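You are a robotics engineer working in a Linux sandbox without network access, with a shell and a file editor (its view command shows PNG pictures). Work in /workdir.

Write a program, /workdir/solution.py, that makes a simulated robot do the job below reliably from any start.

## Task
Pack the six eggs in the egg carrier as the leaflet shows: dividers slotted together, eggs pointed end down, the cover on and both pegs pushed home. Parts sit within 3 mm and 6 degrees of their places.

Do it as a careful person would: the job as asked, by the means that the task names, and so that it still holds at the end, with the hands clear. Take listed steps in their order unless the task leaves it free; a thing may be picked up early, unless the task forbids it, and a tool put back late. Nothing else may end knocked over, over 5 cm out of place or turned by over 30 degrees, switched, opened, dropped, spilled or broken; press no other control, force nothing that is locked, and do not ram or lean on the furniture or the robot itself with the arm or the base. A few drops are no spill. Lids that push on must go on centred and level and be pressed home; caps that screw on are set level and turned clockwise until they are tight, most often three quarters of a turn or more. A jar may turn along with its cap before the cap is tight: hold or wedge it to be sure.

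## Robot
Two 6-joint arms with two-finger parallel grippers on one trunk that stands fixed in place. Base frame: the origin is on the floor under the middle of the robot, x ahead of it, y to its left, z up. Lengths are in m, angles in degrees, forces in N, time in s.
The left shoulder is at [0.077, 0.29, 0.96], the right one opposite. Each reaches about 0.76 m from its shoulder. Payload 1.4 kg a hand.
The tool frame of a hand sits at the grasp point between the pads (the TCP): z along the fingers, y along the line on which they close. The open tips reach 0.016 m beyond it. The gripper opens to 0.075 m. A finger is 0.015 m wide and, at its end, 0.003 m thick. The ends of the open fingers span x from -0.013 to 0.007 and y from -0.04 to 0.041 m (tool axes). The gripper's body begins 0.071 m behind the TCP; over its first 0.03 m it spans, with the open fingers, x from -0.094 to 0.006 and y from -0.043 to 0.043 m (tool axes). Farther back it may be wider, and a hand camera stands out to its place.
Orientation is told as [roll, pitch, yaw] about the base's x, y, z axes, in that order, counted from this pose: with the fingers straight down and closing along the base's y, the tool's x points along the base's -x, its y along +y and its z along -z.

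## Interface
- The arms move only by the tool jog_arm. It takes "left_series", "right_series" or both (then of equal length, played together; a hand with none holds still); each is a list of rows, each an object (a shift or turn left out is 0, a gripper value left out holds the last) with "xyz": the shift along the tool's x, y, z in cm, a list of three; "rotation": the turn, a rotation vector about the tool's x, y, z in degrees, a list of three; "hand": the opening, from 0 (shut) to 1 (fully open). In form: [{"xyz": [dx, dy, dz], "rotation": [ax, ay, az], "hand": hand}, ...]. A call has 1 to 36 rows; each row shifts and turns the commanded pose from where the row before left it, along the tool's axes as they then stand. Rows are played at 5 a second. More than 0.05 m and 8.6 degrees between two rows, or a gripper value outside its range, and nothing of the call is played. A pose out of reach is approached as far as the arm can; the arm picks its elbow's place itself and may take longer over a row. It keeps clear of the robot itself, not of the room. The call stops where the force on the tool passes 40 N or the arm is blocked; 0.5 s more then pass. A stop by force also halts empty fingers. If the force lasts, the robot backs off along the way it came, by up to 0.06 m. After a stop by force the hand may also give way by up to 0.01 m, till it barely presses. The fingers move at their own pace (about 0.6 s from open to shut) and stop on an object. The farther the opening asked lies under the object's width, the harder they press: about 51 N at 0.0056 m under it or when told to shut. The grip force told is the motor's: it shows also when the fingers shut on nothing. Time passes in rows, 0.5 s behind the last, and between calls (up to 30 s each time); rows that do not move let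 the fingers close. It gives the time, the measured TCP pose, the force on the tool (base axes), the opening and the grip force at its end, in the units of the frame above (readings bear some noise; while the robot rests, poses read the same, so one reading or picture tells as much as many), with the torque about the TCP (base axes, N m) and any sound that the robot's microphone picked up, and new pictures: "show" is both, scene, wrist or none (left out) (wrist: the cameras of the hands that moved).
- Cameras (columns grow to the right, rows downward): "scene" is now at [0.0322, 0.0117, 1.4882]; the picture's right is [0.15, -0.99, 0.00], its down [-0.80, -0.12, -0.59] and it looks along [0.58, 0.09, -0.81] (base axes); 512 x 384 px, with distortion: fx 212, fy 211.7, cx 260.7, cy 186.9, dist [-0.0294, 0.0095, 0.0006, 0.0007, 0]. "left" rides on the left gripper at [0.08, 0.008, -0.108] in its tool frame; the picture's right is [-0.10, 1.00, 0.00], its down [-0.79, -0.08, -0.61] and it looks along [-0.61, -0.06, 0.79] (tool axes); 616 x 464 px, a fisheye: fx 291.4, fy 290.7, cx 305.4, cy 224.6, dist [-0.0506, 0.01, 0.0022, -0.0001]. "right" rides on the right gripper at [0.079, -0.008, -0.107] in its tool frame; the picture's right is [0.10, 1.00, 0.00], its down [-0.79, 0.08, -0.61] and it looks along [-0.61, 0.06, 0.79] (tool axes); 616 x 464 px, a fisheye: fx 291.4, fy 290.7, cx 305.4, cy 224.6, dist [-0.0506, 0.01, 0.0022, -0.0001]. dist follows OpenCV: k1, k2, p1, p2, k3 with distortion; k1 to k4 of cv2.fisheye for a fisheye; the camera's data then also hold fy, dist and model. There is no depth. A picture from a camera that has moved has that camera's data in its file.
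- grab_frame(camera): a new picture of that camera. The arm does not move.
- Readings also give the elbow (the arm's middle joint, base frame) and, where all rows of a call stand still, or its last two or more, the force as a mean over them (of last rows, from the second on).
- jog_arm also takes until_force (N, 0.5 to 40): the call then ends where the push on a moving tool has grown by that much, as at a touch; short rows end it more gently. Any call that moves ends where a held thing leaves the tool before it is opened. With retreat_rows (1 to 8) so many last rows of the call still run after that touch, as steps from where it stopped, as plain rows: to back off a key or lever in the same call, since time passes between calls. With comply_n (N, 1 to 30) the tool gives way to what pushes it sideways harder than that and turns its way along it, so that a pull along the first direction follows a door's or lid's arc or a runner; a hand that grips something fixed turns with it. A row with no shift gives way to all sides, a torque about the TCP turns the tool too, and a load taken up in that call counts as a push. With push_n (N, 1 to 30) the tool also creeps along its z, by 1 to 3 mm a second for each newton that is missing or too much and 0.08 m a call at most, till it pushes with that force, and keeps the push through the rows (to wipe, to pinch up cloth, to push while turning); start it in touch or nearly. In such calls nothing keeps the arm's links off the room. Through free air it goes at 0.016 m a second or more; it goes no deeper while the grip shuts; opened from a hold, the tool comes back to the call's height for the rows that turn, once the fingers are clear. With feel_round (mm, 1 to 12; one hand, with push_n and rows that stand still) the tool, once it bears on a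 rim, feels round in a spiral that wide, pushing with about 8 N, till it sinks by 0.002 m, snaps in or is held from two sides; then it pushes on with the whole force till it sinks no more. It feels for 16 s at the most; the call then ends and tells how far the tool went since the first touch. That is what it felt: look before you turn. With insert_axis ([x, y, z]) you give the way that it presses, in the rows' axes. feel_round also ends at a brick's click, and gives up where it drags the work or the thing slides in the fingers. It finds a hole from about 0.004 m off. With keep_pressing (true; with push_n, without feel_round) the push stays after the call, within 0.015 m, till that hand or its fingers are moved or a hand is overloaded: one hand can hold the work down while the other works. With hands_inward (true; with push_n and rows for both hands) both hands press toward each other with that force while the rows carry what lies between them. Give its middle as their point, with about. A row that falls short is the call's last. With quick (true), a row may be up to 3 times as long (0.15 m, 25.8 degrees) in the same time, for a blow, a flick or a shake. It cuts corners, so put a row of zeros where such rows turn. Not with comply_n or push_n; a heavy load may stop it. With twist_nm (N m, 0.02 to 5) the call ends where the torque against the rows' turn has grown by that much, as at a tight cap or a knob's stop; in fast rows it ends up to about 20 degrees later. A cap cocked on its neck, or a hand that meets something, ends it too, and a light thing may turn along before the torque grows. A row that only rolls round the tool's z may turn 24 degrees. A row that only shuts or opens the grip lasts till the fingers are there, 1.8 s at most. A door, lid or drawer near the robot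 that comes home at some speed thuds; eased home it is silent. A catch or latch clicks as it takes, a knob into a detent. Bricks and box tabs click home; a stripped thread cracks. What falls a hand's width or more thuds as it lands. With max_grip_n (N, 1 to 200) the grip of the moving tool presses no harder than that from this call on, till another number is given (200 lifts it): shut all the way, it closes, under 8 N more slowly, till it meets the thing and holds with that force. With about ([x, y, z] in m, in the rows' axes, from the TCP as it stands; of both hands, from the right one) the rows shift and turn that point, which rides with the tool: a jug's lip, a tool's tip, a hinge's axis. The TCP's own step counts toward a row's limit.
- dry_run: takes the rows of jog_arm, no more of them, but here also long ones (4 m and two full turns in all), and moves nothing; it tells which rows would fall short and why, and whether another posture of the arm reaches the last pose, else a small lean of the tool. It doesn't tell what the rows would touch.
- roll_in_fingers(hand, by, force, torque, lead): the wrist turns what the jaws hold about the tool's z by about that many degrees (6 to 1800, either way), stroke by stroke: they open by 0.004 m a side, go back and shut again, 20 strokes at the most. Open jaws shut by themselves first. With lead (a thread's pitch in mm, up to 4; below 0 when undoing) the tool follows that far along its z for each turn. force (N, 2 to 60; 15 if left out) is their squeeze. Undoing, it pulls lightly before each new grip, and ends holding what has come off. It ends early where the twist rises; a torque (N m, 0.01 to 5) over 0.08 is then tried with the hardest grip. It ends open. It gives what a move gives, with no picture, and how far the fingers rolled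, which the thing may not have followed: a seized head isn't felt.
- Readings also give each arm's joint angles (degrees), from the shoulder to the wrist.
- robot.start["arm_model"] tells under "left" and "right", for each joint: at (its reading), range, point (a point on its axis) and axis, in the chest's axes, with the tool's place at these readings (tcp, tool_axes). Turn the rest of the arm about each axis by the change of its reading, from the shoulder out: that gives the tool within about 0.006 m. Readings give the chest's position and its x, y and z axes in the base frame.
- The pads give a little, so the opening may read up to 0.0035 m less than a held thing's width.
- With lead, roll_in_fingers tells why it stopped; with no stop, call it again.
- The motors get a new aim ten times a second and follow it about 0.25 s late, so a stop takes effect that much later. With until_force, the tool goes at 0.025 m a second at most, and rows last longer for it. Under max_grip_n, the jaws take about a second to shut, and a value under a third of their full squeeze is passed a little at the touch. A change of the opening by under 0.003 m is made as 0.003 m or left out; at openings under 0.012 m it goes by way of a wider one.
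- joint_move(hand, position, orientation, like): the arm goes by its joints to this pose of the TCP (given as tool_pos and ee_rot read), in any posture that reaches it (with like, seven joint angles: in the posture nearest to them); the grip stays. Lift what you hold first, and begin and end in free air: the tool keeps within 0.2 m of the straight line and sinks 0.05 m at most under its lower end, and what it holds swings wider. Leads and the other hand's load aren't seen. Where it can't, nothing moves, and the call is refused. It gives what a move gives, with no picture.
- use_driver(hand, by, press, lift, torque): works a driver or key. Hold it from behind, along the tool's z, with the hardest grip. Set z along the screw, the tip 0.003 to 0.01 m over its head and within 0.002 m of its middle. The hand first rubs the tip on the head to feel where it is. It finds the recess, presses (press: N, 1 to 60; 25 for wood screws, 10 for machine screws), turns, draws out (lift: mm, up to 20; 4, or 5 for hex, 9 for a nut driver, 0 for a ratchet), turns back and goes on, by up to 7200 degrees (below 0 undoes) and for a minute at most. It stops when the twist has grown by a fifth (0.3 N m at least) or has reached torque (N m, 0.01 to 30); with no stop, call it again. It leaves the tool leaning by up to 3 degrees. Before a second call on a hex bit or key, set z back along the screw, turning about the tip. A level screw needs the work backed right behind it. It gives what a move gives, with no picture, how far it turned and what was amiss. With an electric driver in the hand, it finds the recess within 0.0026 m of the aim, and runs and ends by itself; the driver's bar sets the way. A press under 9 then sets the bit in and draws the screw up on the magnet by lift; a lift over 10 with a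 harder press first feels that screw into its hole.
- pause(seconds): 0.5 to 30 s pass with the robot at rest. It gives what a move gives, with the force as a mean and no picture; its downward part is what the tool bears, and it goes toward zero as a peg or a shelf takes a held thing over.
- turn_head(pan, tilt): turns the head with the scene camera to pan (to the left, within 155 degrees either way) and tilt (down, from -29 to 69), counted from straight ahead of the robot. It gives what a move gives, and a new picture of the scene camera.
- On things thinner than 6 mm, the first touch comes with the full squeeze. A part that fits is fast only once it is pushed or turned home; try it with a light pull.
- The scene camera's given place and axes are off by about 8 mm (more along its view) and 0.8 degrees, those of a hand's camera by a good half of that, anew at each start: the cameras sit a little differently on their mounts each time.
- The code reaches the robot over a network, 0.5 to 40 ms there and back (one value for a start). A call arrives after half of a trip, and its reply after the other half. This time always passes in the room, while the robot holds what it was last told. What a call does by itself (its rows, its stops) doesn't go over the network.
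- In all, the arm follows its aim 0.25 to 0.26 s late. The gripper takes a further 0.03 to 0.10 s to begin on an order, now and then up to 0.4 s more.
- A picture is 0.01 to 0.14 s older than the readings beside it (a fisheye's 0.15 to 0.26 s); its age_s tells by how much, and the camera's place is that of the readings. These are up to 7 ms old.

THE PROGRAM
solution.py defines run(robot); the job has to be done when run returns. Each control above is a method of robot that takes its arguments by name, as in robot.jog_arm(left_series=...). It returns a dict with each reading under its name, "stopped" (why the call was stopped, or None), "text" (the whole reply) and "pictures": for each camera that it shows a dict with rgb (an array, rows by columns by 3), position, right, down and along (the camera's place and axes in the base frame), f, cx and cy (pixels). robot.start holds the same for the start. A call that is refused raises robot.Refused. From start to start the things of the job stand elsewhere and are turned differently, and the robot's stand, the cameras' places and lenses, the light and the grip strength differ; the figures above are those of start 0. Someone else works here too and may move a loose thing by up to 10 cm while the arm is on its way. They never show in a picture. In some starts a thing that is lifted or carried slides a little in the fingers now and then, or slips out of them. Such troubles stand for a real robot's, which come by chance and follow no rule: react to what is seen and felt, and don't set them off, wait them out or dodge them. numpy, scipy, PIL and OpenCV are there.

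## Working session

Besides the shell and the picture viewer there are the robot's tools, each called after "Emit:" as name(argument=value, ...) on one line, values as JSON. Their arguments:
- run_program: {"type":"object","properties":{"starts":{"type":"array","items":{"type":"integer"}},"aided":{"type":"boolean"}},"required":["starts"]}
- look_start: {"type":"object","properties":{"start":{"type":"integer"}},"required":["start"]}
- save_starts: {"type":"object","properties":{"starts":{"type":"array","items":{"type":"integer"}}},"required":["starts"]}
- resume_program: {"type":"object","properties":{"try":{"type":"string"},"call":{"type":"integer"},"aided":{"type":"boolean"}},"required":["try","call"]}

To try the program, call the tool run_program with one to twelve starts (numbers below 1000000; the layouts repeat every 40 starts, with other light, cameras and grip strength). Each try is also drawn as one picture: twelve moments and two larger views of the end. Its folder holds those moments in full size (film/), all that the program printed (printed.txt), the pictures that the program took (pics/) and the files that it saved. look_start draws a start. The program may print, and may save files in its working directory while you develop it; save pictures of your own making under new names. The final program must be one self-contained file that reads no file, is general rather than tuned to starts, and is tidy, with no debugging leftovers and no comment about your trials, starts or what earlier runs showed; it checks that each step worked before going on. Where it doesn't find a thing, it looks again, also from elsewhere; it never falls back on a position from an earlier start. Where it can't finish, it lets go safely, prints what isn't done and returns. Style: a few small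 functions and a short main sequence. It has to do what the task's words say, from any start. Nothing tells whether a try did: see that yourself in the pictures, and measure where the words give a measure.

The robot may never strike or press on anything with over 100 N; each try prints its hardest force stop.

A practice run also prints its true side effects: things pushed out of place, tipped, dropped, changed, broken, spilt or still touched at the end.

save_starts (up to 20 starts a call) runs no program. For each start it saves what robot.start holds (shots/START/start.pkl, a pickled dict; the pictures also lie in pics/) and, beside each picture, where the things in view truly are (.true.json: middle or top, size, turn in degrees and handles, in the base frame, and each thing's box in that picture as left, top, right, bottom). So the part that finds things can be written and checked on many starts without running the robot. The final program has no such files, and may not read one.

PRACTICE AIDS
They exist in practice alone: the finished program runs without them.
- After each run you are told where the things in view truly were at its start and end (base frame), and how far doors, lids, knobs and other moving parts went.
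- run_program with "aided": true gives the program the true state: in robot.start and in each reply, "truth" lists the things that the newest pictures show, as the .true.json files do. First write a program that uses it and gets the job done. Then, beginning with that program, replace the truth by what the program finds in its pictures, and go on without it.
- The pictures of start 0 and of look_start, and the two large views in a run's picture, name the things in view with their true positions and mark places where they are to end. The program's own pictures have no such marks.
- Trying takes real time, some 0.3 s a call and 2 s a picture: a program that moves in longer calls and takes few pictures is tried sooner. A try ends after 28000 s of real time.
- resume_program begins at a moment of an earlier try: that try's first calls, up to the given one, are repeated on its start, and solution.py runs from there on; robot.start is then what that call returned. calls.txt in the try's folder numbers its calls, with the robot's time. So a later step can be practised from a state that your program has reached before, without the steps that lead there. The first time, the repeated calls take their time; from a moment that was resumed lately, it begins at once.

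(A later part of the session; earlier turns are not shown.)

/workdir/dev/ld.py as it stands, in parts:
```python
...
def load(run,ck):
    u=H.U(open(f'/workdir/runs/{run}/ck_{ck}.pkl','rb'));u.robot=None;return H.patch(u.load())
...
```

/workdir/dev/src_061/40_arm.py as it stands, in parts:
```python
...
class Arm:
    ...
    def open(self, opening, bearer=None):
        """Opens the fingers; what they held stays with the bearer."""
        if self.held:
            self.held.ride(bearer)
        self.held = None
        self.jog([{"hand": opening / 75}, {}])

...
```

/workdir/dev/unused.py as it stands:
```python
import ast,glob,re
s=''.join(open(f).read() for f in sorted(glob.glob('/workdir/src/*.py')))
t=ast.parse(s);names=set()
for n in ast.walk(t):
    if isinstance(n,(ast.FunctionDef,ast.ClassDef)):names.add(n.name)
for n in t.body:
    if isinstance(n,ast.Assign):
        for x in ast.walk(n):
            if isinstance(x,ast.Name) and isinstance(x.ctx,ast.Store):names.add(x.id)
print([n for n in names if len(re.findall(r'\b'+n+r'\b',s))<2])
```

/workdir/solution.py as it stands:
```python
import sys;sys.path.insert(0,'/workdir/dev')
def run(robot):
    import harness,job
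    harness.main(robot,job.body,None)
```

View /workdir/pics/m.png

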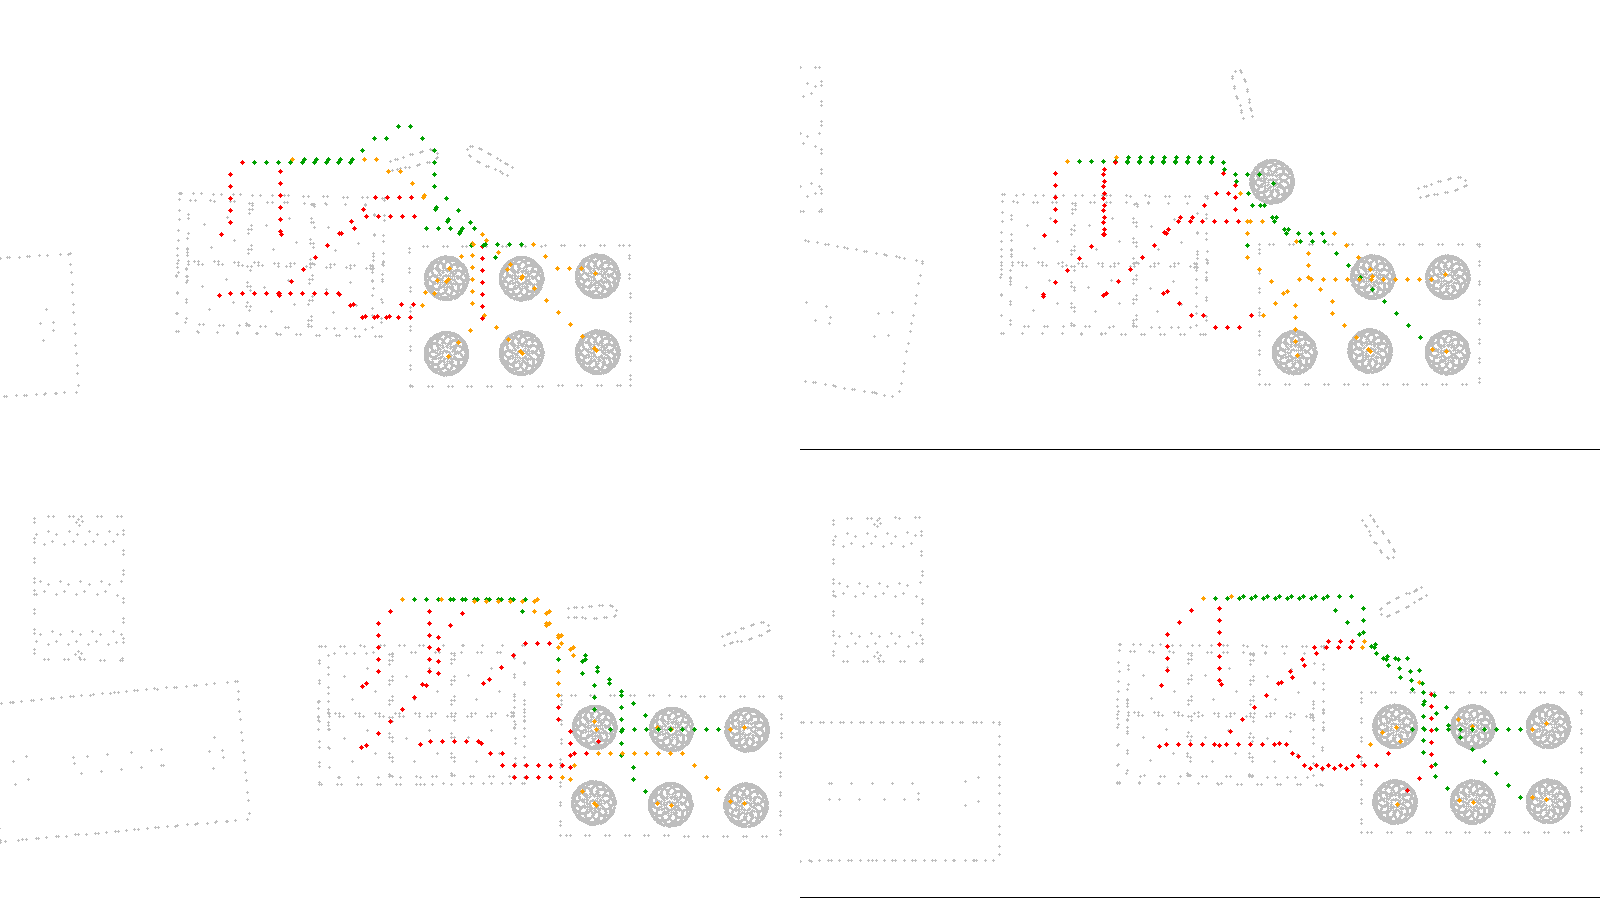

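```bash
cd /workdir; python3 dev/unused.py; cat src/*.py > solution.py; cp solution.py dev/solution_064.py; cp -r src dev/src_064; python3 -c "import solution; print(solution.run)"; python3 -m pyflakes solution.py 2>&1 | head; awk 'length>120{print FNR}' solution.py; grep -n "open(\|print(\|truth\|import " solution.py | grep -v "arm.open\|def open"; wc solution.py
```

```text
[]
<function run at 0x7fbb707091c0>
python3.13: No module named pyflakes
5:from itertools import product
7:import cv2
8:import numpy as np
9:from scipy.optimize import least_squares
10:from scipy.sparse.csgraph import dijkstra
11:from scipy.spatial.transform import Rotation
1911:        print(f"Not done: {', '.join(name for name, _ in left)} ({trouble}).")
1915:        print(f"The hands are not clear ({trouble}).")
 1915 12235 94891 solution.py
```

Emit:
run_program(starts=[179,140,149,155,156,158,159,161,162,163,167,168])

```text
start 179: the program ran to its end; ended at 1508 s after 1523 calls; force stops 0; side effects: none; picture: runs/064_start179/film.png
truly, at the start (base frame, m): egg carrier middle [0.363, 0.173, 0.791], turned 31.0 degrees; long divider middle [0.41, 0.49, 0.76], turned -90.0 degrees; short divider middle [0.46, 0.49, 0.76], turned -90.0 degrees; short divider middle [0.51, 0.49, 0.76], turned -90.0 degrees; brown egg middle [0.247, -0.025, 0.774], turned -90.0 degrees; brown egg middle [0.322, -0.025, 0.774], turned -90.0 degrees; brown egg middle [0.247, -0.1, 0.774], turned -90.0 degrees; brown egg middle [0.322, -0.1, 0.774], turned -90.0 degrees; brown egg middle [0.247, -0.175, 0.774], turned -90.0 degrees; brown egg middle [0.322, -0.175, 0.774], turned -90.0 degrees; carrier cover middle [0.269, 0.472, 0.768], turned -86.0 degrees; locking peg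 middle [0.439, 0.004, 0.75], turned 105.0 degrees; locking peg middle [0.438, -0.067, 0.75], turned -118.0 degrees; leaflet middle [0.663, 0.022, 0.873], turned -74.0 degrees
truly, at the end (base frame, m): egg carrier middle [0.334, 0.138, 0.791], turned 90.0 degrees; carrier cover middle [0.334, 0.137, 0.812], turned 90.0 degrees; locking peg middle [0.335, 0.234, 0.828], turned 90.0 degrees; locking peg middle [0.334, 0.04, 0.828], turned -90.0 degrees

start 140: the program ran to its end; ended at 1591 s after 1602 calls; force stops 0; side effects: none; picture: runs/064_start140/film.png
truly, at the start (base frame, m): egg carrier middle [0.57, 0.043, 0.791], turned -164.0 degrees; long divider middle [0.56, 0.34, 0.76], turned -90.0 degrees; short divider middle [0.61, 0.34, 0.76], turned -90.0 degrees; short divider middle [0.66, 0.34, 0.76], turned -90.0 degrees; brown egg middle [0.397, -0.175, 0.774], turned -90.0 degrees; brown egg middle [0.472, -0.175, 0.774], turned -90.0 degrees; brown egg middle [0.397, -0.25, 0.774], turned -90.0 degrees; brown egg middle [0.472, -0.25, 0.774], turned -90.0 degrees; brown egg middle [0.397, -0.325, 0.774], turned -90.0 degrees; brown egg middle [0.472, -0.325, 0.774], turned -90.0 degrees; carrier cover middle [0.408, 0.288, 0.768], turned -90.0 degrees; locking peg middle [0.702, -0.106, 0.75], turned 158.0 degrees; locking peg middle [0.554, -0.212, 0.75], turned -70.0 degrees
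truly, at the end (base frame, m): egg carrier middle [0.379, 0.005, 0.791], turned 91.0 degrees; carrier cover middle [0.378, 0.006, 0.812], turned -90.0 degrees; locking peg middle [0.377, 0.101, 0.828], turned 91.0 degrees; locking peg middle [0.38, -0.091, 0.828], turned -89.0 degrees

start 149: the program ran to its end; ended at 1587 s after 1596 calls; force stops 0; side effects: none; picture: runs/064_start149/film.png
truly, at the start (base frame, m): egg carrier middle [0.528, 0.159, 0.791], turned -44.0 degrees; long divider middle [0.56, 0.44, 0.76], turned -90.0 degrees; short divider middle [0.61, 0.44, 0.76], turned -90.0 degrees; short divider middle [0.66, 0.44, 0.76], turned -90.0 degrees; brown egg middle [0.397, -0.075, 0.774], turned -90.0 degrees; brown egg middle [0.472, -0.075, 0.774], turned -90.0 degrees; brown egg middle [0.397, -0.15, 0.774], turned -90.0 degrees; brown egg middle [0.472, -0.15, 0.774], turned -90.0 degrees; brown egg middle [0.515, -0.319, 0.768], turned -114.0 degrees; brown egg middle [0.472, -0.225, 0.774], turned -90.0 degrees; carrier cover middle [0.419, 0.474, 0.768], turned -95.0 degrees; locking peg middle [0.549, -0.104, 0.75], turned 115.0 degrees; locking peg middle [0.681, -0.174, 0.75], turned -66.0 degrees
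truly, at the end (base frame, m): egg carrier middle [0.379, 0.085, 0.791], turned -89.0 degrees; carrier cover middle [0.378, 0.084, 0.812], turned 91.0 degrees; locking peg middle [0.381, -0.011, 0.828], turned -89.0 degrees; locking peg middle [0.378, 0.181, 0.828], turned 92.0 degrees

start 155: the program ran to its end; ended at 1367 s after 1388 calls; force stops 0; side effects: none; picture: runs/064_start155/film.png
truly, at the start (base frame, m): egg carrier middle [0.392, 0.09, 0.791], turned 159.0 degrees; long divider middle [0.46, 0.39, 0.76], turned -90.0 degrees; short divider middle [0.51, 0.39, 0.76], turned -90.0 degrees; short divider middle [0.56, 0.39, 0.76], turned -90.0 degrees; brown egg middle [0.297, -0.125, 0.774], turned -90.0 degrees; brown egg middle [0.372, -0.125, 0.774], turned -90.0 degrees; brown egg middle [0.297, -0.2, 0.774], turned -90.0 degrees; brown egg middle [0.372, -0.2, 0.774], turned -90.0 degrees; brown egg middle [0.47, -0.333, 0.768], turned -14.0 degrees; brown egg middle [0.495, -0.215, 0.768], turned 180.0 degrees; carrier cover middle [0.33, 0.49, 0.768], turned -103.0 degrees; locking peg middle [0.542, -0.142, 0.75], turned 175.0 degrees; locking peg middle [0.568, -0.205, 0.75], turned 13.0 degrees
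truly, at the end (base frame, m): egg carrier middle [0.337, 0.039, 0.791], turned 91.0 degrees; carrier cover middle [0.337, 0.04, 0.812], turned 91.0 degrees; locking peg middle [0.337, -0.057, 0.828], turned -89.0 degrees; locking peg middle [0.336, 0.135, 0.828], turned 91.0 degrees

start 156: the program ran to its end; ended at 1515 s after 1551 calls; force stops 0; side effects: none; picture: runs/064_start156/film.png
truly, at the start (base frame, m): egg carrier middle [0.479, 0.021, 0.791], turned 36.0 degrees; long divider middle [0.56, 0.34, 0.76], turned -90.0 degrees; short divider middle [0.61, 0.34, 0.76], turned -90.0 degrees; short divider middle [0.66, 0.34, 0.76], turned -90.0 degrees; brown egg middle [0.397, -0.175, 0.774], turned -90.0 degrees; brown egg middle [0.472, -0.175, 0.774], turned -90.0 degrees; brown egg middle [0.397, -0.25, 0.774], turned -90.0 degrees; brown egg middle [0.472, -0.25, 0.774], turned -90.0 degrees; brown egg middle [0.397, -0.325, 0.774], turned -90.0 degrees; brown egg middle [0.472, -0.325, 0.774], turned -90.0 degrees; carrier cover middle [0.406, 0.319, 0.768], turned -93.0 degrees; locking peg middle [0.709, -0.185, 0.75], turned 180.0 degrees; locking peg middle [0.586, -0.18, 0.75], turned -129.0 degrees
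truly, at the end (base frame, m): egg carrier middle [0.378, 0.0, 0.791], turned 90.0 degrees; carrier cover middle [0.378, 0.0, 0.812], turned 90.0 degrees; locking peg middle [0.378, 0.096, 0.828], turned 90.0 degrees; locking peg middle [0.379, -0.096, 0.828], turned -90.0 degrees

start 158: the program ran to its end; ended at 1498 s after 1503 calls; force stops 0; side effects: none; picture: runs/064_start158/film.png
truly, at the start (base frame, m): egg carrier middle [0.51, 0.234, 0.791], turned -138.0 degrees; long divider middle [0.46, 0.49, 0.76], turned -90.0 degrees; short divider middle [0.51, 0.49, 0.76], turned -90.0 degrees; short divider middle [0.56, 0.49, 0.76], turned -90.0 degrees; brown egg middle [0.297, -0.025, 0.774], turned -90.0 degrees; brown egg middle [0.489, 0.05, 0.768], turned -159.0 degrees; brown egg middle [0.297, -0.1, 0.774], turned -90.0 degrees; brown egg middle [0.372, -0.1, 0.774], turned -90.0 degrees; brown egg middle [0.297, -0.175, 0.774], turned -90.0 degrees; brown egg middle [0.372, -0.175, 0.774], turned -90.0 degrees; carrier cover middle [0.326, 0.528, 0.768], turned -79.0 degrees; locking peg middle [0.599, 0.007, 0.75], turned -72.0 degrees; locking peg middle [0.478, -0.171, 0.75], turned 16.0 degrees
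truly, at the end (base frame, m): egg carrier middle [0.336, 0.14, 0.791], turned -90.0 degrees; brown egg middle [0.305, 0.078, 0.774], turned -79.0 degrees; carrier cover middle [0.335, 0.141, 0.812], turned 90.0 degrees; locking peg middle [0.337, 0.236, 0.828], turned 90.0 degrees; locking peg middle [0.335, 0.044, 0.828], turned -90.0 degrees

start 159: the program ran to its end; ended at 1453 s after 1506 calls; force stops 0; side effects: none; picture: runs/064_start159/film.png
truly, at the start (base frame, m): egg carrier middle [0.452, 0.174, 0.791], turned 89.0 degrees; long divider middle [0.46, 0.44, 0.76], turned -90.0 degrees; short divider middle [0.51, 0.44, 0.76], turned -90.0 degrees; short divider middle [0.56, 0.44, 0.76], turned -90.0 degrees; brown egg middle [0.297, -0.075, 0.774], turned -90.0 degrees; brown egg middle [0.372, -0.075, 0.774], turned -90.0 degrees; brown egg middle [0.297, -0.15, 0.774], turned -90.0 degrees; brown egg middle [0.372, -0.15, 0.774], turned -90.0 degrees; brown egg middle [0.284, -0.317, 0.768], turned -69.0 degrees; brown egg middle [0.372, -0.225, 0.774], turned -90.0 degrees; carrier cover middle [0.338, 0.476, 0.768], turned -100.0 degrees; locking peg middle [0.478, -0.059, 0.75], turned -142.0 degrees; locking peg middle [0.631, -0.167, 0.75], turned -90.0 degrees; leaflet middle [0.698, 0.116, 0.873], turned -77.0 degrees
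truly, at the end (base frame, m): egg carrier middle [0.334, 0.09, 0.791], turned 91.0 degrees; carrier cover middle [0.333, 0.09, 0.812], turned 91.0 degrees; locking peg middle [0.335, -0.007, 0.828], turned -89.0 degrees; locking peg middle [0.332, 0.186, 0.828], turned 91.0 degrees

start 161: the program ran to its end; ended at 1448 s after 1506 calls; force stops 0; side effects: none; picture: runs/064_start161/film.png
truly, at the start (base frame, m): egg carrier middle [0.532, 0.185, 0.791], turned -123.0 degrees; long divider middle [0.51, 0.49, 0.76], turned -90.0 degrees; short divider middle [0.56, 0.49, 0.76], turned -90.0 degrees; short divider middle [0.61, 0.49, 0.76], turned -90.0 degrees; brown egg middle [0.348, -0.025, 0.774], turned -90.0 degrees; brown egg middle [0.534, -0.038, 0.768], turned 23.0 degrees; brown egg middle [0.348, -0.1, 0.774], turned -90.0 degrees; brown egg middle [0.423, -0.1, 0.774], turned -90.0 degrees; brown egg middle [0.412, -0.252, 0.768], turned -151.0 degrees; brown egg middle [0.422, -0.175, 0.774], turned -90.0 degrees; carrier cover middle [0.389, 0.484, 0.768], turned 80.0 degrees; locking peg middle [0.617, -0.01, 0.75], turned 119.0 degrees; locking peg middle [0.517, -0.19, 0.75], turned -58.0 degrees
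truly, at the end (base frame, m): egg carrier middle [0.337, 0.143, 0.791], turned -89.0 degrees; brown egg middle [0.307, 0.08, 0.774], turned -53.0 degrees; carrier cover middle [0.337, 0.144, 0.812], turned -89.0 degrees; locking peg middle [0.336, 0.239, 0.828], turned 91.0 degrees; locking peg middle [0.337, 0.047, 0.828], turned -89.0 degrees

start 162: the program ran to its end; ended at 1446 s after 1467 calls; force stops 0; side effects: none; picture: runs/064_start162/film.png
truly, at the start (base frame, m): egg carrier middle [0.479, 0.166, 0.791], turned -172.0 degrees; long divider middle [0.46, 0.44, 0.76], turned -90.0 degrees; short divider middle [0.51, 0.44, 0.76], turned -90.0 degrees; short divider middle [0.56, 0.44, 0.76], turned -90.0 degrees; brown egg middle [0.297, -0.075, 0.774], turned -90.0 degrees; brown egg middle [0.517, 0.012, 0.768], turned 145.0 degrees; brown egg middle [0.297, -0.15, 0.774], turned -90.0 degrees; brown egg middle [0.372, -0.15, 0.774], turned -90.0 degrees; brown egg middle [0.297, -0.225, 0.774], turned -90.0 degrees; brown egg middle [0.372, -0.225, 0.774], turned -90.0 degrees; carrier cover middle [0.319, 0.429, 0.768], turned -111.0 degrees; locking peg middle [0.496, -0.078, 0.75], turned 77.0 degrees; locking peg middle [0.475, -0.248, 0.75], turned -75.0 degrees
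truly, at the end (base frame, m): egg carrier middle [0.336, 0.092, 0.791], turned 91.0 degrees; carrier cover middle [0.335, 0.093, 0.812], turned 92.0 degrees; locking peg middle [0.333, 0.188, 0.828], turned 91.0 degrees; locking peg middle [0.337, -0.004, 0.828], turned -89.0 degrees

start 163: the program ran to its end; ended at 1407 s after 1402 calls; force stops 0; side effects: none; picture: runs/064_start163/film.png
truly, at the start (base frame, m): egg carrier middle [0.399, -0.029, 0.791], turned -21.0 degrees; long divider middle [0.46, 0.29, 0.76], turned -90.0 degrees; short divider middle [0.51, 0.29, 0.76], turned -90.0 degrees; short divider middle [0.56, 0.29, 0.76], turned -90.0 degrees; brown egg middle [0.297, -0.225, 0.774], turned -90.0 degrees; brown egg middle [0.372, -0.225, 0.774], turned -90.0 degrees; brown egg middle [0.297, -0.3, 0.774], turned -90.0 degrees; brown egg middle [0.372, -0.3, 0.774], turned -90.0 degrees; brown egg middle [0.297, -0.375, 0.774], turned -90.0 degrees; brown egg middle [0.372, -0.375, 0.774], turned -90.0 degrees; carrier cover middle [0.315, 0.404, 0.768], turned -104.0 degrees; locking peg middle [0.587, -0.15, 0.75], turned 50.0 degrees; locking peg middle [0.448, -0.393, 0.75], turned -95.0 degrees
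truly, at the end (base frame, m): egg carrier middle [0.337, 0.001, 0.791], turned -90.0 degrees; carrier cover middle [0.336, 0.002, 0.812], turned 90.0 degrees; locking peg middle [0.336, 0.097, 0.828], turned 90.0 degrees; locking peg middle [0.338, -0.095, 0.828], turned -90.0 degrees

start 167: the program ran to its end; ended at 1437 s after 1479 calls; force stops 0; side effects: none; picture: runs/064_start167/film.png
truly, at the start (base frame, m): egg carrier middle [0.493, 0.088, 0.791], turned 74.0 degrees; long divider middle [0.51, 0.39, 0.76], turned -90.0 degrees; short divider middle [0.56, 0.39, 0.76], turned -90.0 degrees; short divider middle [0.61, 0.39, 0.76], turned -90.0 degrees; brown egg middle [0.347, -0.125, 0.774], turned -90.0 degrees; brown egg middle [0.505, -0.108, 0.768], turned 114.0 degrees; brown egg middle [0.347, -0.2, 0.774], turned -90.0 degrees; brown egg middle [0.422, -0.2, 0.774], turned -90.0 degrees; brown egg middle [0.347, -0.275, 0.774], turned -90.0 degrees; brown egg middle [0.422, -0.275, 0.774], turned -90.0 degrees; carrier cover middle [0.387, 0.463, 0.768], turned 75.0 degrees; locking peg middle [0.661, -0.087, 0.75], turned 21.0 degrees; locking peg middle [0.627, -0.205, 0.75], turned -90.0 degrees
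truly, at the end (base frame, m): egg carrier middle [0.335, 0.04, 0.791], turned 90.0 degrees; carrier cover middle [0.334, 0.04, 0.812], turned -90.0 degrees; locking peg middle [0.334, 0.136, 0.828], turned 90.0 degrees; locking peg middle [0.334, -0.056, 0.828], turned -90.0 degrees

start 168: the program ran to its end; ended at 1409 s after 1406 calls; force stops 0; side effects: none; picture: runs/064_start168/film.png
truly, at the start (base frame, m): egg carrier middle [0.466, 0.039, 0.791], turned -162.0 degrees; long divider middle [0.46, 0.39, 0.76], turned -90.0 degrees; short divider middle [0.51, 0.39, 0.76], turned -90.0 degrees; short divider middle [0.56, 0.39, 0.76], turned -90.0 degrees; brown egg middle [0.297, -0.125, 0.774], turned -90.0 degrees; brown egg middle [0.372, -0.125, 0.774], turned -90.0 degrees; brown egg middle [0.297, -0.2, 0.774], turned -90.0 degrees; brown egg middle [0.372, -0.2, 0.774], turned -90.0 degrees; brown egg middle [0.297, -0.275, 0.774], turned -90.0 degrees; brown egg middle [0.372, -0.275, 0.774], turned -90.0 degrees; carrier cover middle [0.337, 0.331, 0.768], turned -100.0 degrees; locking peg middle [0.46, -0.134, 0.75], turned 49.0 degrees; locking peg middle [0.538, -0.256, 0.75], turned -124.0 degrees
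truly, at the end (base frame, m): egg carrier middle [0.336, 0.038, 0.791], turned -91.0 degrees; carrier cover middle [0.335, 0.039, 0.812], turned 90.0 degrees; locking peg middle [0.336, 0.134, 0.828], turned 89.0 degrees; locking peg middle [0.335, -0.058, 0.828], turned -90.0 degrees
```

```bash
cd /workdir; ls; ls runs | tail -15; cmp solution.py dev/solution_064.py && echo same; cat dev/last.py; ls runs/064_start179 | head; ls runs/064_start179/pics | wc -l
```

```text
dev
pics
runs
shots
solution.py
src
start0
tab.py
063_start152
063_start153
063_start154
064_start140
064_start149
064_start155
064_start156
064_start158
064_start159
064_start161
064_start162
064_start163
064_start167
064_start168
064_start179
same
"""last.py RUN lo hi [cols]: the program's own pictures between two calls, as one sheet"""
import sys,glob,os,numpy as np,cv2
from PIL import Image
run,lo,hi=sys.argv[1],int(sys.argv[2]),int(sys.argv[3]);cols=int(sys.argv[4]) if len(sys.argv)>4 else 5
F=sorted((int(os.path.basename(f).split('_')[0]),f) for f in glob.glob(f'/workdir/runs/{run}/pics/*.png'))
ims=[]
for n,f in F:
    if lo<=n<=hi:
        im=np.array(Image.open(f).convert('RGB'))[0:330,110:500][::-1,::-1];s=1560/cols/390
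        im=np.ascontiguousarray(cv2.resize(im,None,fx=s,fy=s,interpolation=cv2.INTER_AREA));cv2.putText(im,os.path.basename(f)[:-4],(3,14),0,.5,(255,255,0));ims.append(im)
h,w=ims[0].shape[:2];W=np.zeros((h*((len(ims)+cols-1)//cols),w*cols,3),np.uint8)
for i,m in enumerate(ims):W[i//cols*h:i//cols*h+h,i%cols*w:i%cols*w+w]=m
Image.fromarray(W).save('/workdir/pics/m.png');print(len(ims))
calls.txt
film
film.png
pics
printed.txt
solution.py
364
```

```bash
cd /workdir; for d in runs/064_*; do echo "== $d: $(wc -l < $d/calls.txt) calls"; cat $d/printed.txt | head -20; grep -i -E "left the tool|thud|crack|slip" $d/calls.txt | cut -c1-250 | head; done
```

```text
== runs/064_start140: 1602 calls
== runs/064_start149: 1596 calls
== runs/064_start155: 1388 calls
== runs/064_start156: 1551 calls
== runs/064_start158: 1503 calls
== runs/064_start159: 1506 calls
== runs/064_start161: 1506 calls
== runs/064_start162: 1467 calls
== runs/064_start163: 1402 calls
== runs/064_start167: 1479 calls
== runs/064_start168: 1406 calls
== runs/064_start179: 1523 calls
```

```bash
cd /workdir; head -5 runs/064_start179/calls.txt | cut -c1-300; tail -3 runs/064_start179/calls.txt | cut -c1-300; cat runs/064_*/calls.txt | cut -d' ' -f3- | sed -E 's/[-0-9.]+/N/g' | cut -c1-120 | sort | uniq -c | sort -rn | head -30; ls runs/064_start179/film; cat src/90_main.py
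```

```text
1 3.0 s jog_arm
2 5.3 s jog_arm
3 6.3 s pause
4 6.4 s grab_frame
5 8.0 s jog_arm
1521 1504.9 s pause
1522 1504.9 s grab_frame
1523 1508.0 s jog_arm
  13993 s jog_arm
   2124 s grab_frame
   1812 s pause
00_0s.png
01_39s.png
02_118s.png
03_178s.png
04_247s.png
05_385s.png
06_528s.png
07_802s.png
08_936s.png
09_1096s.png
10_1348s.png
11_1508s.png


# ---------------------------------------------------------------- the job

STEPS = [("finding the parts", survey), ("bringing the carrier near", bring_carrier),
         *[(f"divider {n} of 3", fit_divider) for n in (1, 2, 3)], *[(f"egg {n} of 6", pack_egg) for n in range(1, 7)],
         ("standing the eggs upright", straighten_eggs), ("the cover", fit_cover),
         *[(f"peg {n} of 2", fit_peg) for n in (1, 2)], ("checking the pegs", check_pegs)]


def clear_hands(cell):
    """Lifts the hands off whatever they touch. Returns the thing that one of them has lost or let go, if any."""
    lost = None
    for arm in cell.arms:
        if arm.has_dropped() or (arm.held and arm.held is cell.carrier):
            lost = arm.held
            withdraw(arm, arm.width + 12)
            fall(lost)
        elif arm.pose[2, 3] < TABLE + 130:
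            arm.relax()
            arm.slide(raised(arm.pose, 40.0), step=7, tries=0)
    return lost


def fall(thing):
    """Supposes that a thing has fallen straight down, or back into its place if that is near."""
    place = Thing(thing.name, thing.shape, thing.origin[1], thing.origin[0])
    near = norm((place.middle - thing.middle)[:2]) < 25
    thing.bearer, thing.local = thing.origin if near else (None, level(thing.pose))


def recover(cell, trouble):
    """Finds out anew where things are. A thing that has been held through several setbacks is set down."""
    lost = clear_hands(cell) or (trouble.thing if isinstance(trouble, Lost) else None)
    for arm in cell.arms:
        if arm.held and cell.setbacks % 3 == 0:
            put_back(cell, arm)
    if lost and lost.bearer not in cell.arms:
        refind(cell, lost)
    if lost and lost is cell.carrier:
        bring_carrier(cell)


def complete(cell, step):
    """Does a step; after trouble it looks again and takes the step up from where things then are."""
    trouble = None
    for cell.setbacks in range(8):
        try:
            if trouble:
                recover(cell, trouble)
            return step(cell)
        except (Failed, cell.robot.Refused) as new:
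            trouble = new
    raise Failed(trouble)


def finish(cell):
    """Sets down whatever is still held and takes the hands away."""
    clear_hands(cell)
    for arm in sorted(cell.arms, key=lambda arm: arm.held is None):
        if arm.held:
            put_back(cell, arm)
        cell.park(arm)


def run(robot):
    cell, left = Cell(robot), list(STEPS)
    try:
        while left:
            complete(cell, left[0][1])
            left.pop(0)
    except Exception as trouble:
        print(f"Not done: {', '.join(name for name, _ in left)} ({trouble}).")
    try:
        complete(cell, finish)
    except Failed as trouble:
        print(f"The hands are not clear ({trouble}).")
```

View /workdir/runs/064_start179/film.png

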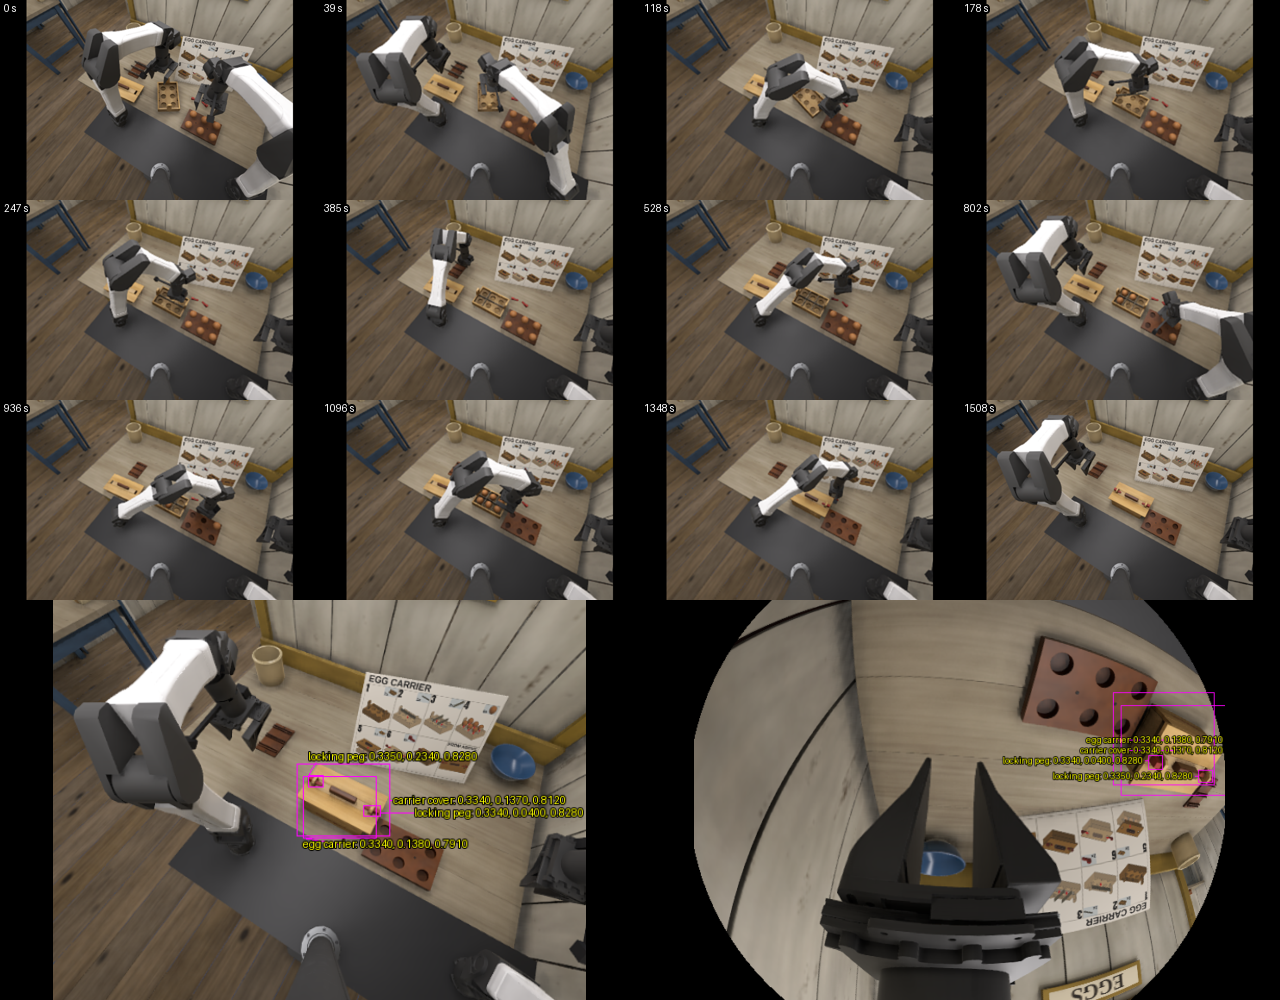

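```bash
cd /workdir; ls src; grep -n "def " src/7*.py src/8*.py | head -100
```

```text
10_geometry.py
20_shapes.py
30_vision.py
40_arm.py
50_cell.py
60_survey.py
70_handling.py
80_steps.py
90_main.py
src/70_handling.py:9:def grips(point, orientations):
src/70_handling.py:14:def shallow(thing, eye):
src/70_handling.py:19:def see(cell, view, thing, reach, least=0.5):
src/70_handling.py:47:def doubt_distance(cell, view, thing, before, score):
src/70_handling.py:56:def hidden(blocker, thing, pose, eye):
src/70_handling.py:62:def picking_cost(cell, arm, thing, grasps, opening):
src/70_handling.py:72:def choose(cell, arm, thing, grasps, seats, openings, penalty=0.0):
src/70_handling.py:90:def cheapest(plans, thing):
src/70_handling.py:97:def approach(cell, arm, thing, grasp, opening):
src/70_handling.py:124:def grab(arm, thing, grasp, widths, force):
src/70_handling.py:138:def take(cell, arm, thing, grasp, widths, force, opening):
src/70_handling.py:143:def squared(local):
src/70_handling.py:151:def withdraw(arm, opening, bearer=None, lift=45.0):
src/70_handling.py:158:def carry(cell, arm, goal):
src/70_handling.py:168:def put_back(cell, arm):
src/70_handling.py:179:def find_posts(cell, view):
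src/70_handling.py:187:def inspect(cell, arm, thing, observer, reach):
src/70_handling.py:212:def follow(cell, arm, goals, observer):
src/70_handling.py:216:    def tool_for(goal):
src/70_handling.py:235:def put(cell, arm, seat, way, observer=None, doubt=(0.0, 0.0, 0.0)):
src/70_handling.py:251:def sits(cell, thing, seat, arm):
src/70_handling.py:261:def approve(cell, arm, thing, seat, observer=None):
src/80_steps.py:5:def drag_plans(cell):
src/80_steps.py:22:def plan_drag(cell):
src/80_steps.py:36:def bring_carrier(cell):
src/80_steps.py:50:def either_way(seat):
src/80_steps.py:54:def divider_way(cell, divider):
src/80_steps.py:63:def plan_divider(cell, divider, seat):
src/80_steps.py:87:def draw_divider(cell, arm, divider, way, in_hand):
src/80_steps.py:100:def fit_divider(cell):
src/80_steps.py:111:def egg_opening(cell, egg):
src/80_steps.py:115:def egg_grasps(cell, arm, egg, pitch):
src/80_steps.py:125:def plan_egg(cell, arm, egg, cup):
src/80_steps.py:134:def take_egg(cell, arm, egg, grasp):
src/80_steps.py:139:def plan_turning(cell, arm, egg):
src/80_steps.py:154:def turn_egg(cell, egg):
src/80_steps.py:163:def next_egg(cell, cup):
src/80_steps.py:177:def pack_egg(cell):
src/80_steps.py:189:def pose_in_carrier(cell, views, egg):
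src/80_steps.py:203:def leaning_eggs(cell, most):
src/80_steps.py:219:def straighten_eggs(cell):
src/80_steps.py:235:def plan_cover(cell):
src/80_steps.py:241:def fit_cover(cell):
src/80_steps.py:255:def peg_grasps(askew, pitches):
src/80_steps.py:264:def any_peg_grasps():
src/80_steps.py:268:def beyond_grasp(cell, peg):
src/80_steps.py:273:def rake_peg(cell, peg):
src/80_steps.py:290:def plan_peg(cell, peg, grasps, seats, openings, penalty):
src/80_steps.py:295:def plan_entry(cell, peg, entry):
src/80_steps.py:300:def plan_relay(cell, peg, entry):
src/80_steps.py:309:def enter_peg(cell, peg, entry):
src/80_steps.py:324:def plan_pinch(cell, peg, home):
src/80_steps.py:333:def push_peg_home(cell, peg, home):
src/80_steps.py:348:def is_begun(peg, home):
src/80_steps.py:353:def fit_peg(cell):
src/80_steps.py:367:def check_pegs(cell):
```

```bash
cd /workdir; ls runs/064_start179/pics | tail -130 | tr '\n' ' '; cat runs/064_start179/pics/$(ls runs/064_start179/pics | grep json | tail -1)
```

```text
318_right.json 318_right.png 331_left.json 331_left.png 333_right.json 333_right.png 344_left.json 344_left.png 345_right.json 345_right.png 350_left.json 350_left.png 359_left.json 359_left.png 372_left.json 372_left.png 380_left.json 380_left.png 394_left.json 394_left.png 395_right.json 395_right.png 408_left.json 408_left.png 409_right.json 409_right.png 421_left.json 421_left.png 422_right.json 422_right.png 427_left.json 427_left.png 428_right.json 428_right.png 437_left.json 437_left.png 438_right.json 438_right.png 452_left.json 452_left.png 453_right.json 453_right.png 464_left.json 464_left.png 465_right.json 465_right.png 469_left.json 469_left.png 479_left.json 479_left.png 492_left.json 492_left.png 499_left.json 499_left.png 550_left.json 550_left.png 562_left.json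 562_left.png 572_left.json 572_left.png 583_left.json 583_left.png 594_left.json 594_left.png 597_left.json 597_left.png 601_left.json 601_left.png 610_left.json 610_left.png 619_left.json 619_left.png 628_left.json 628_left.png 637_left.json 637_left.png 667_left.json 667_left.png 675_left.json 675_left.png 685_left.json 685_left.png 697_left.json 697_left.png 708_left.json 708_left.png 712_left.json 712_left.png 719_left.json 719_left.png 729_left.json 729_left.png 778_left.json 778_left.png 789_left.json 789_left.png 804_left.json 804_left.png 810_left.json 810_left.png 821_left.json 821_left.png 825_right.json 825_right.png 833_right.json 833_right.png 845_right.json 845_right.png 874_right.json 874_right.png 886_right.json 886_right.png 897_right.json 897_right.png 908_right.json 908_right.png 919_right.json 919_right.png 923_left.json 923_left.png 932_left.json 932_left.png 945_left.json 945_left.png 953_left.json 953_left.png 987_left.json 987_left.png 998_left.json 998_left.png {"position": [0.4529, 0.1569, 0.89], "right": [0.6594, -0.7519, -0.0001], "down": [-0.3822, -0.3352, 0.8611], "along": [-0.6475, -0.5678, -0.5084], "f": 291.4, "cx": 305.4, "cy": 224.6, "fy": 290.7, "dist": [-0.0506, 0.01, 0.0022, -0.0001], "model": "fisheye", "age_s": 0.172}
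```

```bash
cd /workdir; sed -n 160,255p src/80_steps.py; python3 - <<'E'
import glob,json,os
for d in sorted(glob.glob('runs/064_*')):
    F=sorted((int(os.path.basename(f).split('_')[0]),f) for f in glob.glob(d+'/pics/*.json') if not f.endswith('true.json'))
    out=[]
    for n,f in F:
        j=json.load(open(f))
        if n>850 and j['along'][2]<-0.95: out.append((n,os.path.basename(f).split('_')[1][0],round(j['position'][2],3)))
    print(d,out)
E
```

```text
    examine_egg(cell, egg)


def next_egg(cell, cup):
    """The egg that is easiest to put in a cup, and its plan. One that lies awkwardly goes by way of the tray."""
    for turns in range(5):
        loose = [egg for egg in cell.loose("egg") if egg.bearer] or cell.loose("egg")
        eggs = {arm: min(loose, key=lambda egg: norm(egg.middle - arm.root) + norm(egg.middle - cell.carrier.middle))
                for arm in [arm for arm in cell.arms if arm.held] or cell.arms}
        plan = min((plan_egg(cell, arm, egg, cup) for arm, egg in eggs.items()), key=lambda plan: plan[0])
        arm, egg = plan[1], eggs[plan[1]]
        if arm.held or (tilt(egg.pose) < 45 and plan[0] < (1000 if egg.bearer else 40 + 25 * turns)):
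            return egg, plan
        turn_egg(cell, egg)
    raise Failed("an egg cannot be stood upright")


def pack_egg(cell):
    """Stands an egg in the farthest empty cup as it stood before, pointed end down."""
    cup = max(cell.vacant("egg", EGG_SEATS), key=lambda cup: norm((cell.carrier.pose @ cup)[:3, 3] - cell.right.root))
    egg, plan = next_egg(cell, cup)
    arm, grasp, seat = cheapest([plan], egg)
    if not arm.held:
        take_egg(cell, arm, egg, grasp)
    put(cell, arm, seat, shift(z=np.array([33, 12, 0.0])))
    withdraw(arm, 51, cell.carrier)
    approve(cell, arm, egg, seat)


def pose_in_carrier(cell, views, egg):
    """How an egg rests in the carrier: standing in its cup, unless lying in some way fits the views much better."""
    standing, fallen = egg.copy(), egg.copy()
    for _ in range(2):
        fit(views, {standing: (egg.pose @ shift(z=EGG_PIVOT), np.array([0.1, 0.1, 0.1, 8, 8, 0.01]))}, cell.things)
    scores = [view.agreement(standing, cell.things) for view in views]
    if max(scores) < 0.8 and confirm_fallen(views, fallen, cell.things, 7, (1.0, 0.1)) > max(*scores, 0.45) + 0.1:
        return inv(cell.carrier.pose) @ (fallen if tilt(fallen.pose) > 15 else standing).pose
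    if max(scores) < 0.35:
        egg.seated = False
        raise Lost(egg)
    return inv(cell.carrier.pose) @ standing.pose


def leaning_eggs(cell, most):
    """The eggs that lean by more than so much, each with its pose in the carrier, as both cameras see from above."""
    carrier, views = cell.carrier, []
    for arm, turned in ((cell.right, 60), (cell.left, -60)):
        cell.park(cell.other(arm))
        cell.watch(arm, carrier.middle, bearing(arm, carrier.middle) + turned, 90, 210)
        view, before = *cell.look(arm), carrier.pose
        see(cell, view, carrier, 16)
        fit([view], {carrier: (carrier.pose, CARRIER_DOUBT)}, cell.things)
        for earlier in views:
            earlier.pose = carrier.pose @ inv(before) @ earlier.pose
        views.append(view)
    poses = [(egg, pose_in_carrier(cell, views, egg)) for egg in cell.all("egg")]
    return [(egg, pose) for egg, pose in poses if tilt(pose) > most]


def straighten_eggs(cell):
    """Takes up each egg that leans, and stands it upright."""
    while cell.loose("egg"):
        pack_egg(cell)
    for most in (3.6, 4, 4.4, 5, 6):
        leaning = leaning_eggs(cell, most)
        if not leaning:
            return
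        for egg, pose in leaning:
            egg.seated, egg.local = False, pose
            if tilt(pose) > 20:
                examine_egg(cell, egg)
            pack_egg(cell)
    raise Failed("an egg keeps leaning")


def plan_cover(cell):
    yaw, pitch = options((0, 180), (0, 10, 20, -10))
    grasps, seats = grips((0, 0, 46), aimed(yaw, pitch)), either_way(COVER_SEAT)
    return cheapest([choose(cell, cell.left, cell.cover, grasps, seats, (40, 35), np.abs(pitch) / 10)], cell.cover)


def fit_cover(cell):
    """Lowers the cover over the posts. Once on them it just sinks, since a jerk would make the eggs lean."""
    arm, grasp, seat = plan_cover(cell)
    if not arm.held:
        take(cell, arm, cell.cover, grasp, (12, 18), 45, 40)
        arm.slide(shift(z=25.0) @ arm.pose, tries=0)
    put(cell, arm, seat, shift(z=np.array([66, 40, 33, 24.0])), cell.right, (1.3, 0, 0))
    arm.slide(shift(z=(cell.carrier.pose @ seat - cell.cover.pose)[2, 3] - 1) @ arm.pose, step=2.5, tries=0, most=6)
    withdraw(arm, 35)
    approve(cell, arm, cell.cover, seat, cell.right)
    cell.carrier.shape = COVERED
    cell.things = [thing for thing in cell.things if thing.bearer is not cell.carrier]


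def peg_grasps(askew, pitches):
runs/064_start140 []
runs/064_start149 []
runs/064_start155 []
runs/064_start156 []
runs/064_start158 []
runs/064_start159 []
runs/064_start161 []
runs/064_start162 []
runs/064_start163 []
runs/064_start167 []
runs/064_start168 []
runs/064_start179 []
```

```bash
cd /workdir; python3 - <<'E'
import glob,json,os
for d in sorted(glob.glob('runs/064_*')):
    F=sorted((int(os.path.basename(f).split('_')[0]),f) for f in glob.glob(d+'/pics/*.json') if not f.endswith('true.json'))
    out=[]
    for n,f in F:
        j=json.load(open(f))
        if n>850 and j['along'][2]<-0.9: out.append((n,os.path.basename(f).split('_')[1][0],round(j['position'][2],2),round(j['along'][2],2)))
    print(d,out)
E
grep -n "def watch" -A22 src/50_cell.py
```

```text
runs/064_start140 []
runs/064_start149 [(1235, 'r', 1.01, -0.91), (1239, 'l', 1.02, -0.92)]
runs/064_start155 [(1078, 'r', 1.01, -0.91)]
runs/064_start156 []
runs/064_start158 [(1106, 'r', 1.0, -0.91)]
runs/064_start159 [(1103, 'l', 1.0, -0.9)]
runs/064_start161 [(1137, 'r', 1.0, -0.9), (1141, 'l', 1.0, -0.91)]
runs/064_start162 [(1090, 'r', 1.01, -0.92)]
runs/064_start163 [(1088, 'l', 1.01, -0.93)]
runs/064_start167 [(1104, 'l', 1.01, -0.92)]
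runs/064_start168 [(1058, 'r', 1.01, -0.91)]
runs/064_start179 [(1135, 'r', 1.02, -0.91), (1140, 'l', 1.0, -0.92)]
153:    def watch(self, arm, target, azimuth=None, elevation=65, distance=270):
154-        """Aims a hand's camera at a point, from as near the wished direction and distance as it can."""
155-        azimuth = bearing(arm, target) if azimuth is None else azimuth
156-        yaw, up, far = options(azimuth + np.arange(-90, 91, 15), range(25, 91, 8), distance + np.arange(-30, 121, 30))
157-        tools = shift(*target) @ aimed(yaw, 90 - up) @ shift(z=-far) @ turn("y", 15.0) @ shift(*-arm.mount[:3, 3])
158-        costs = arm.strain(tools) + 200 / np.maximum(self.gap(arm, tools, 75) - 15, 0.01)
159-        costs += ((yaw - azimuth) / 25) ** 2 + ((up - elevation) / 12) ** 2 + ((far - distance) / 50) ** 2
160-        if costs.min() >= 1000:
161-            raise Failed(f"the {arm.side} camera cannot be aimed there")
162-        self.travel(arm, tools[costs.argmin()], None if arm.held else 75)
```

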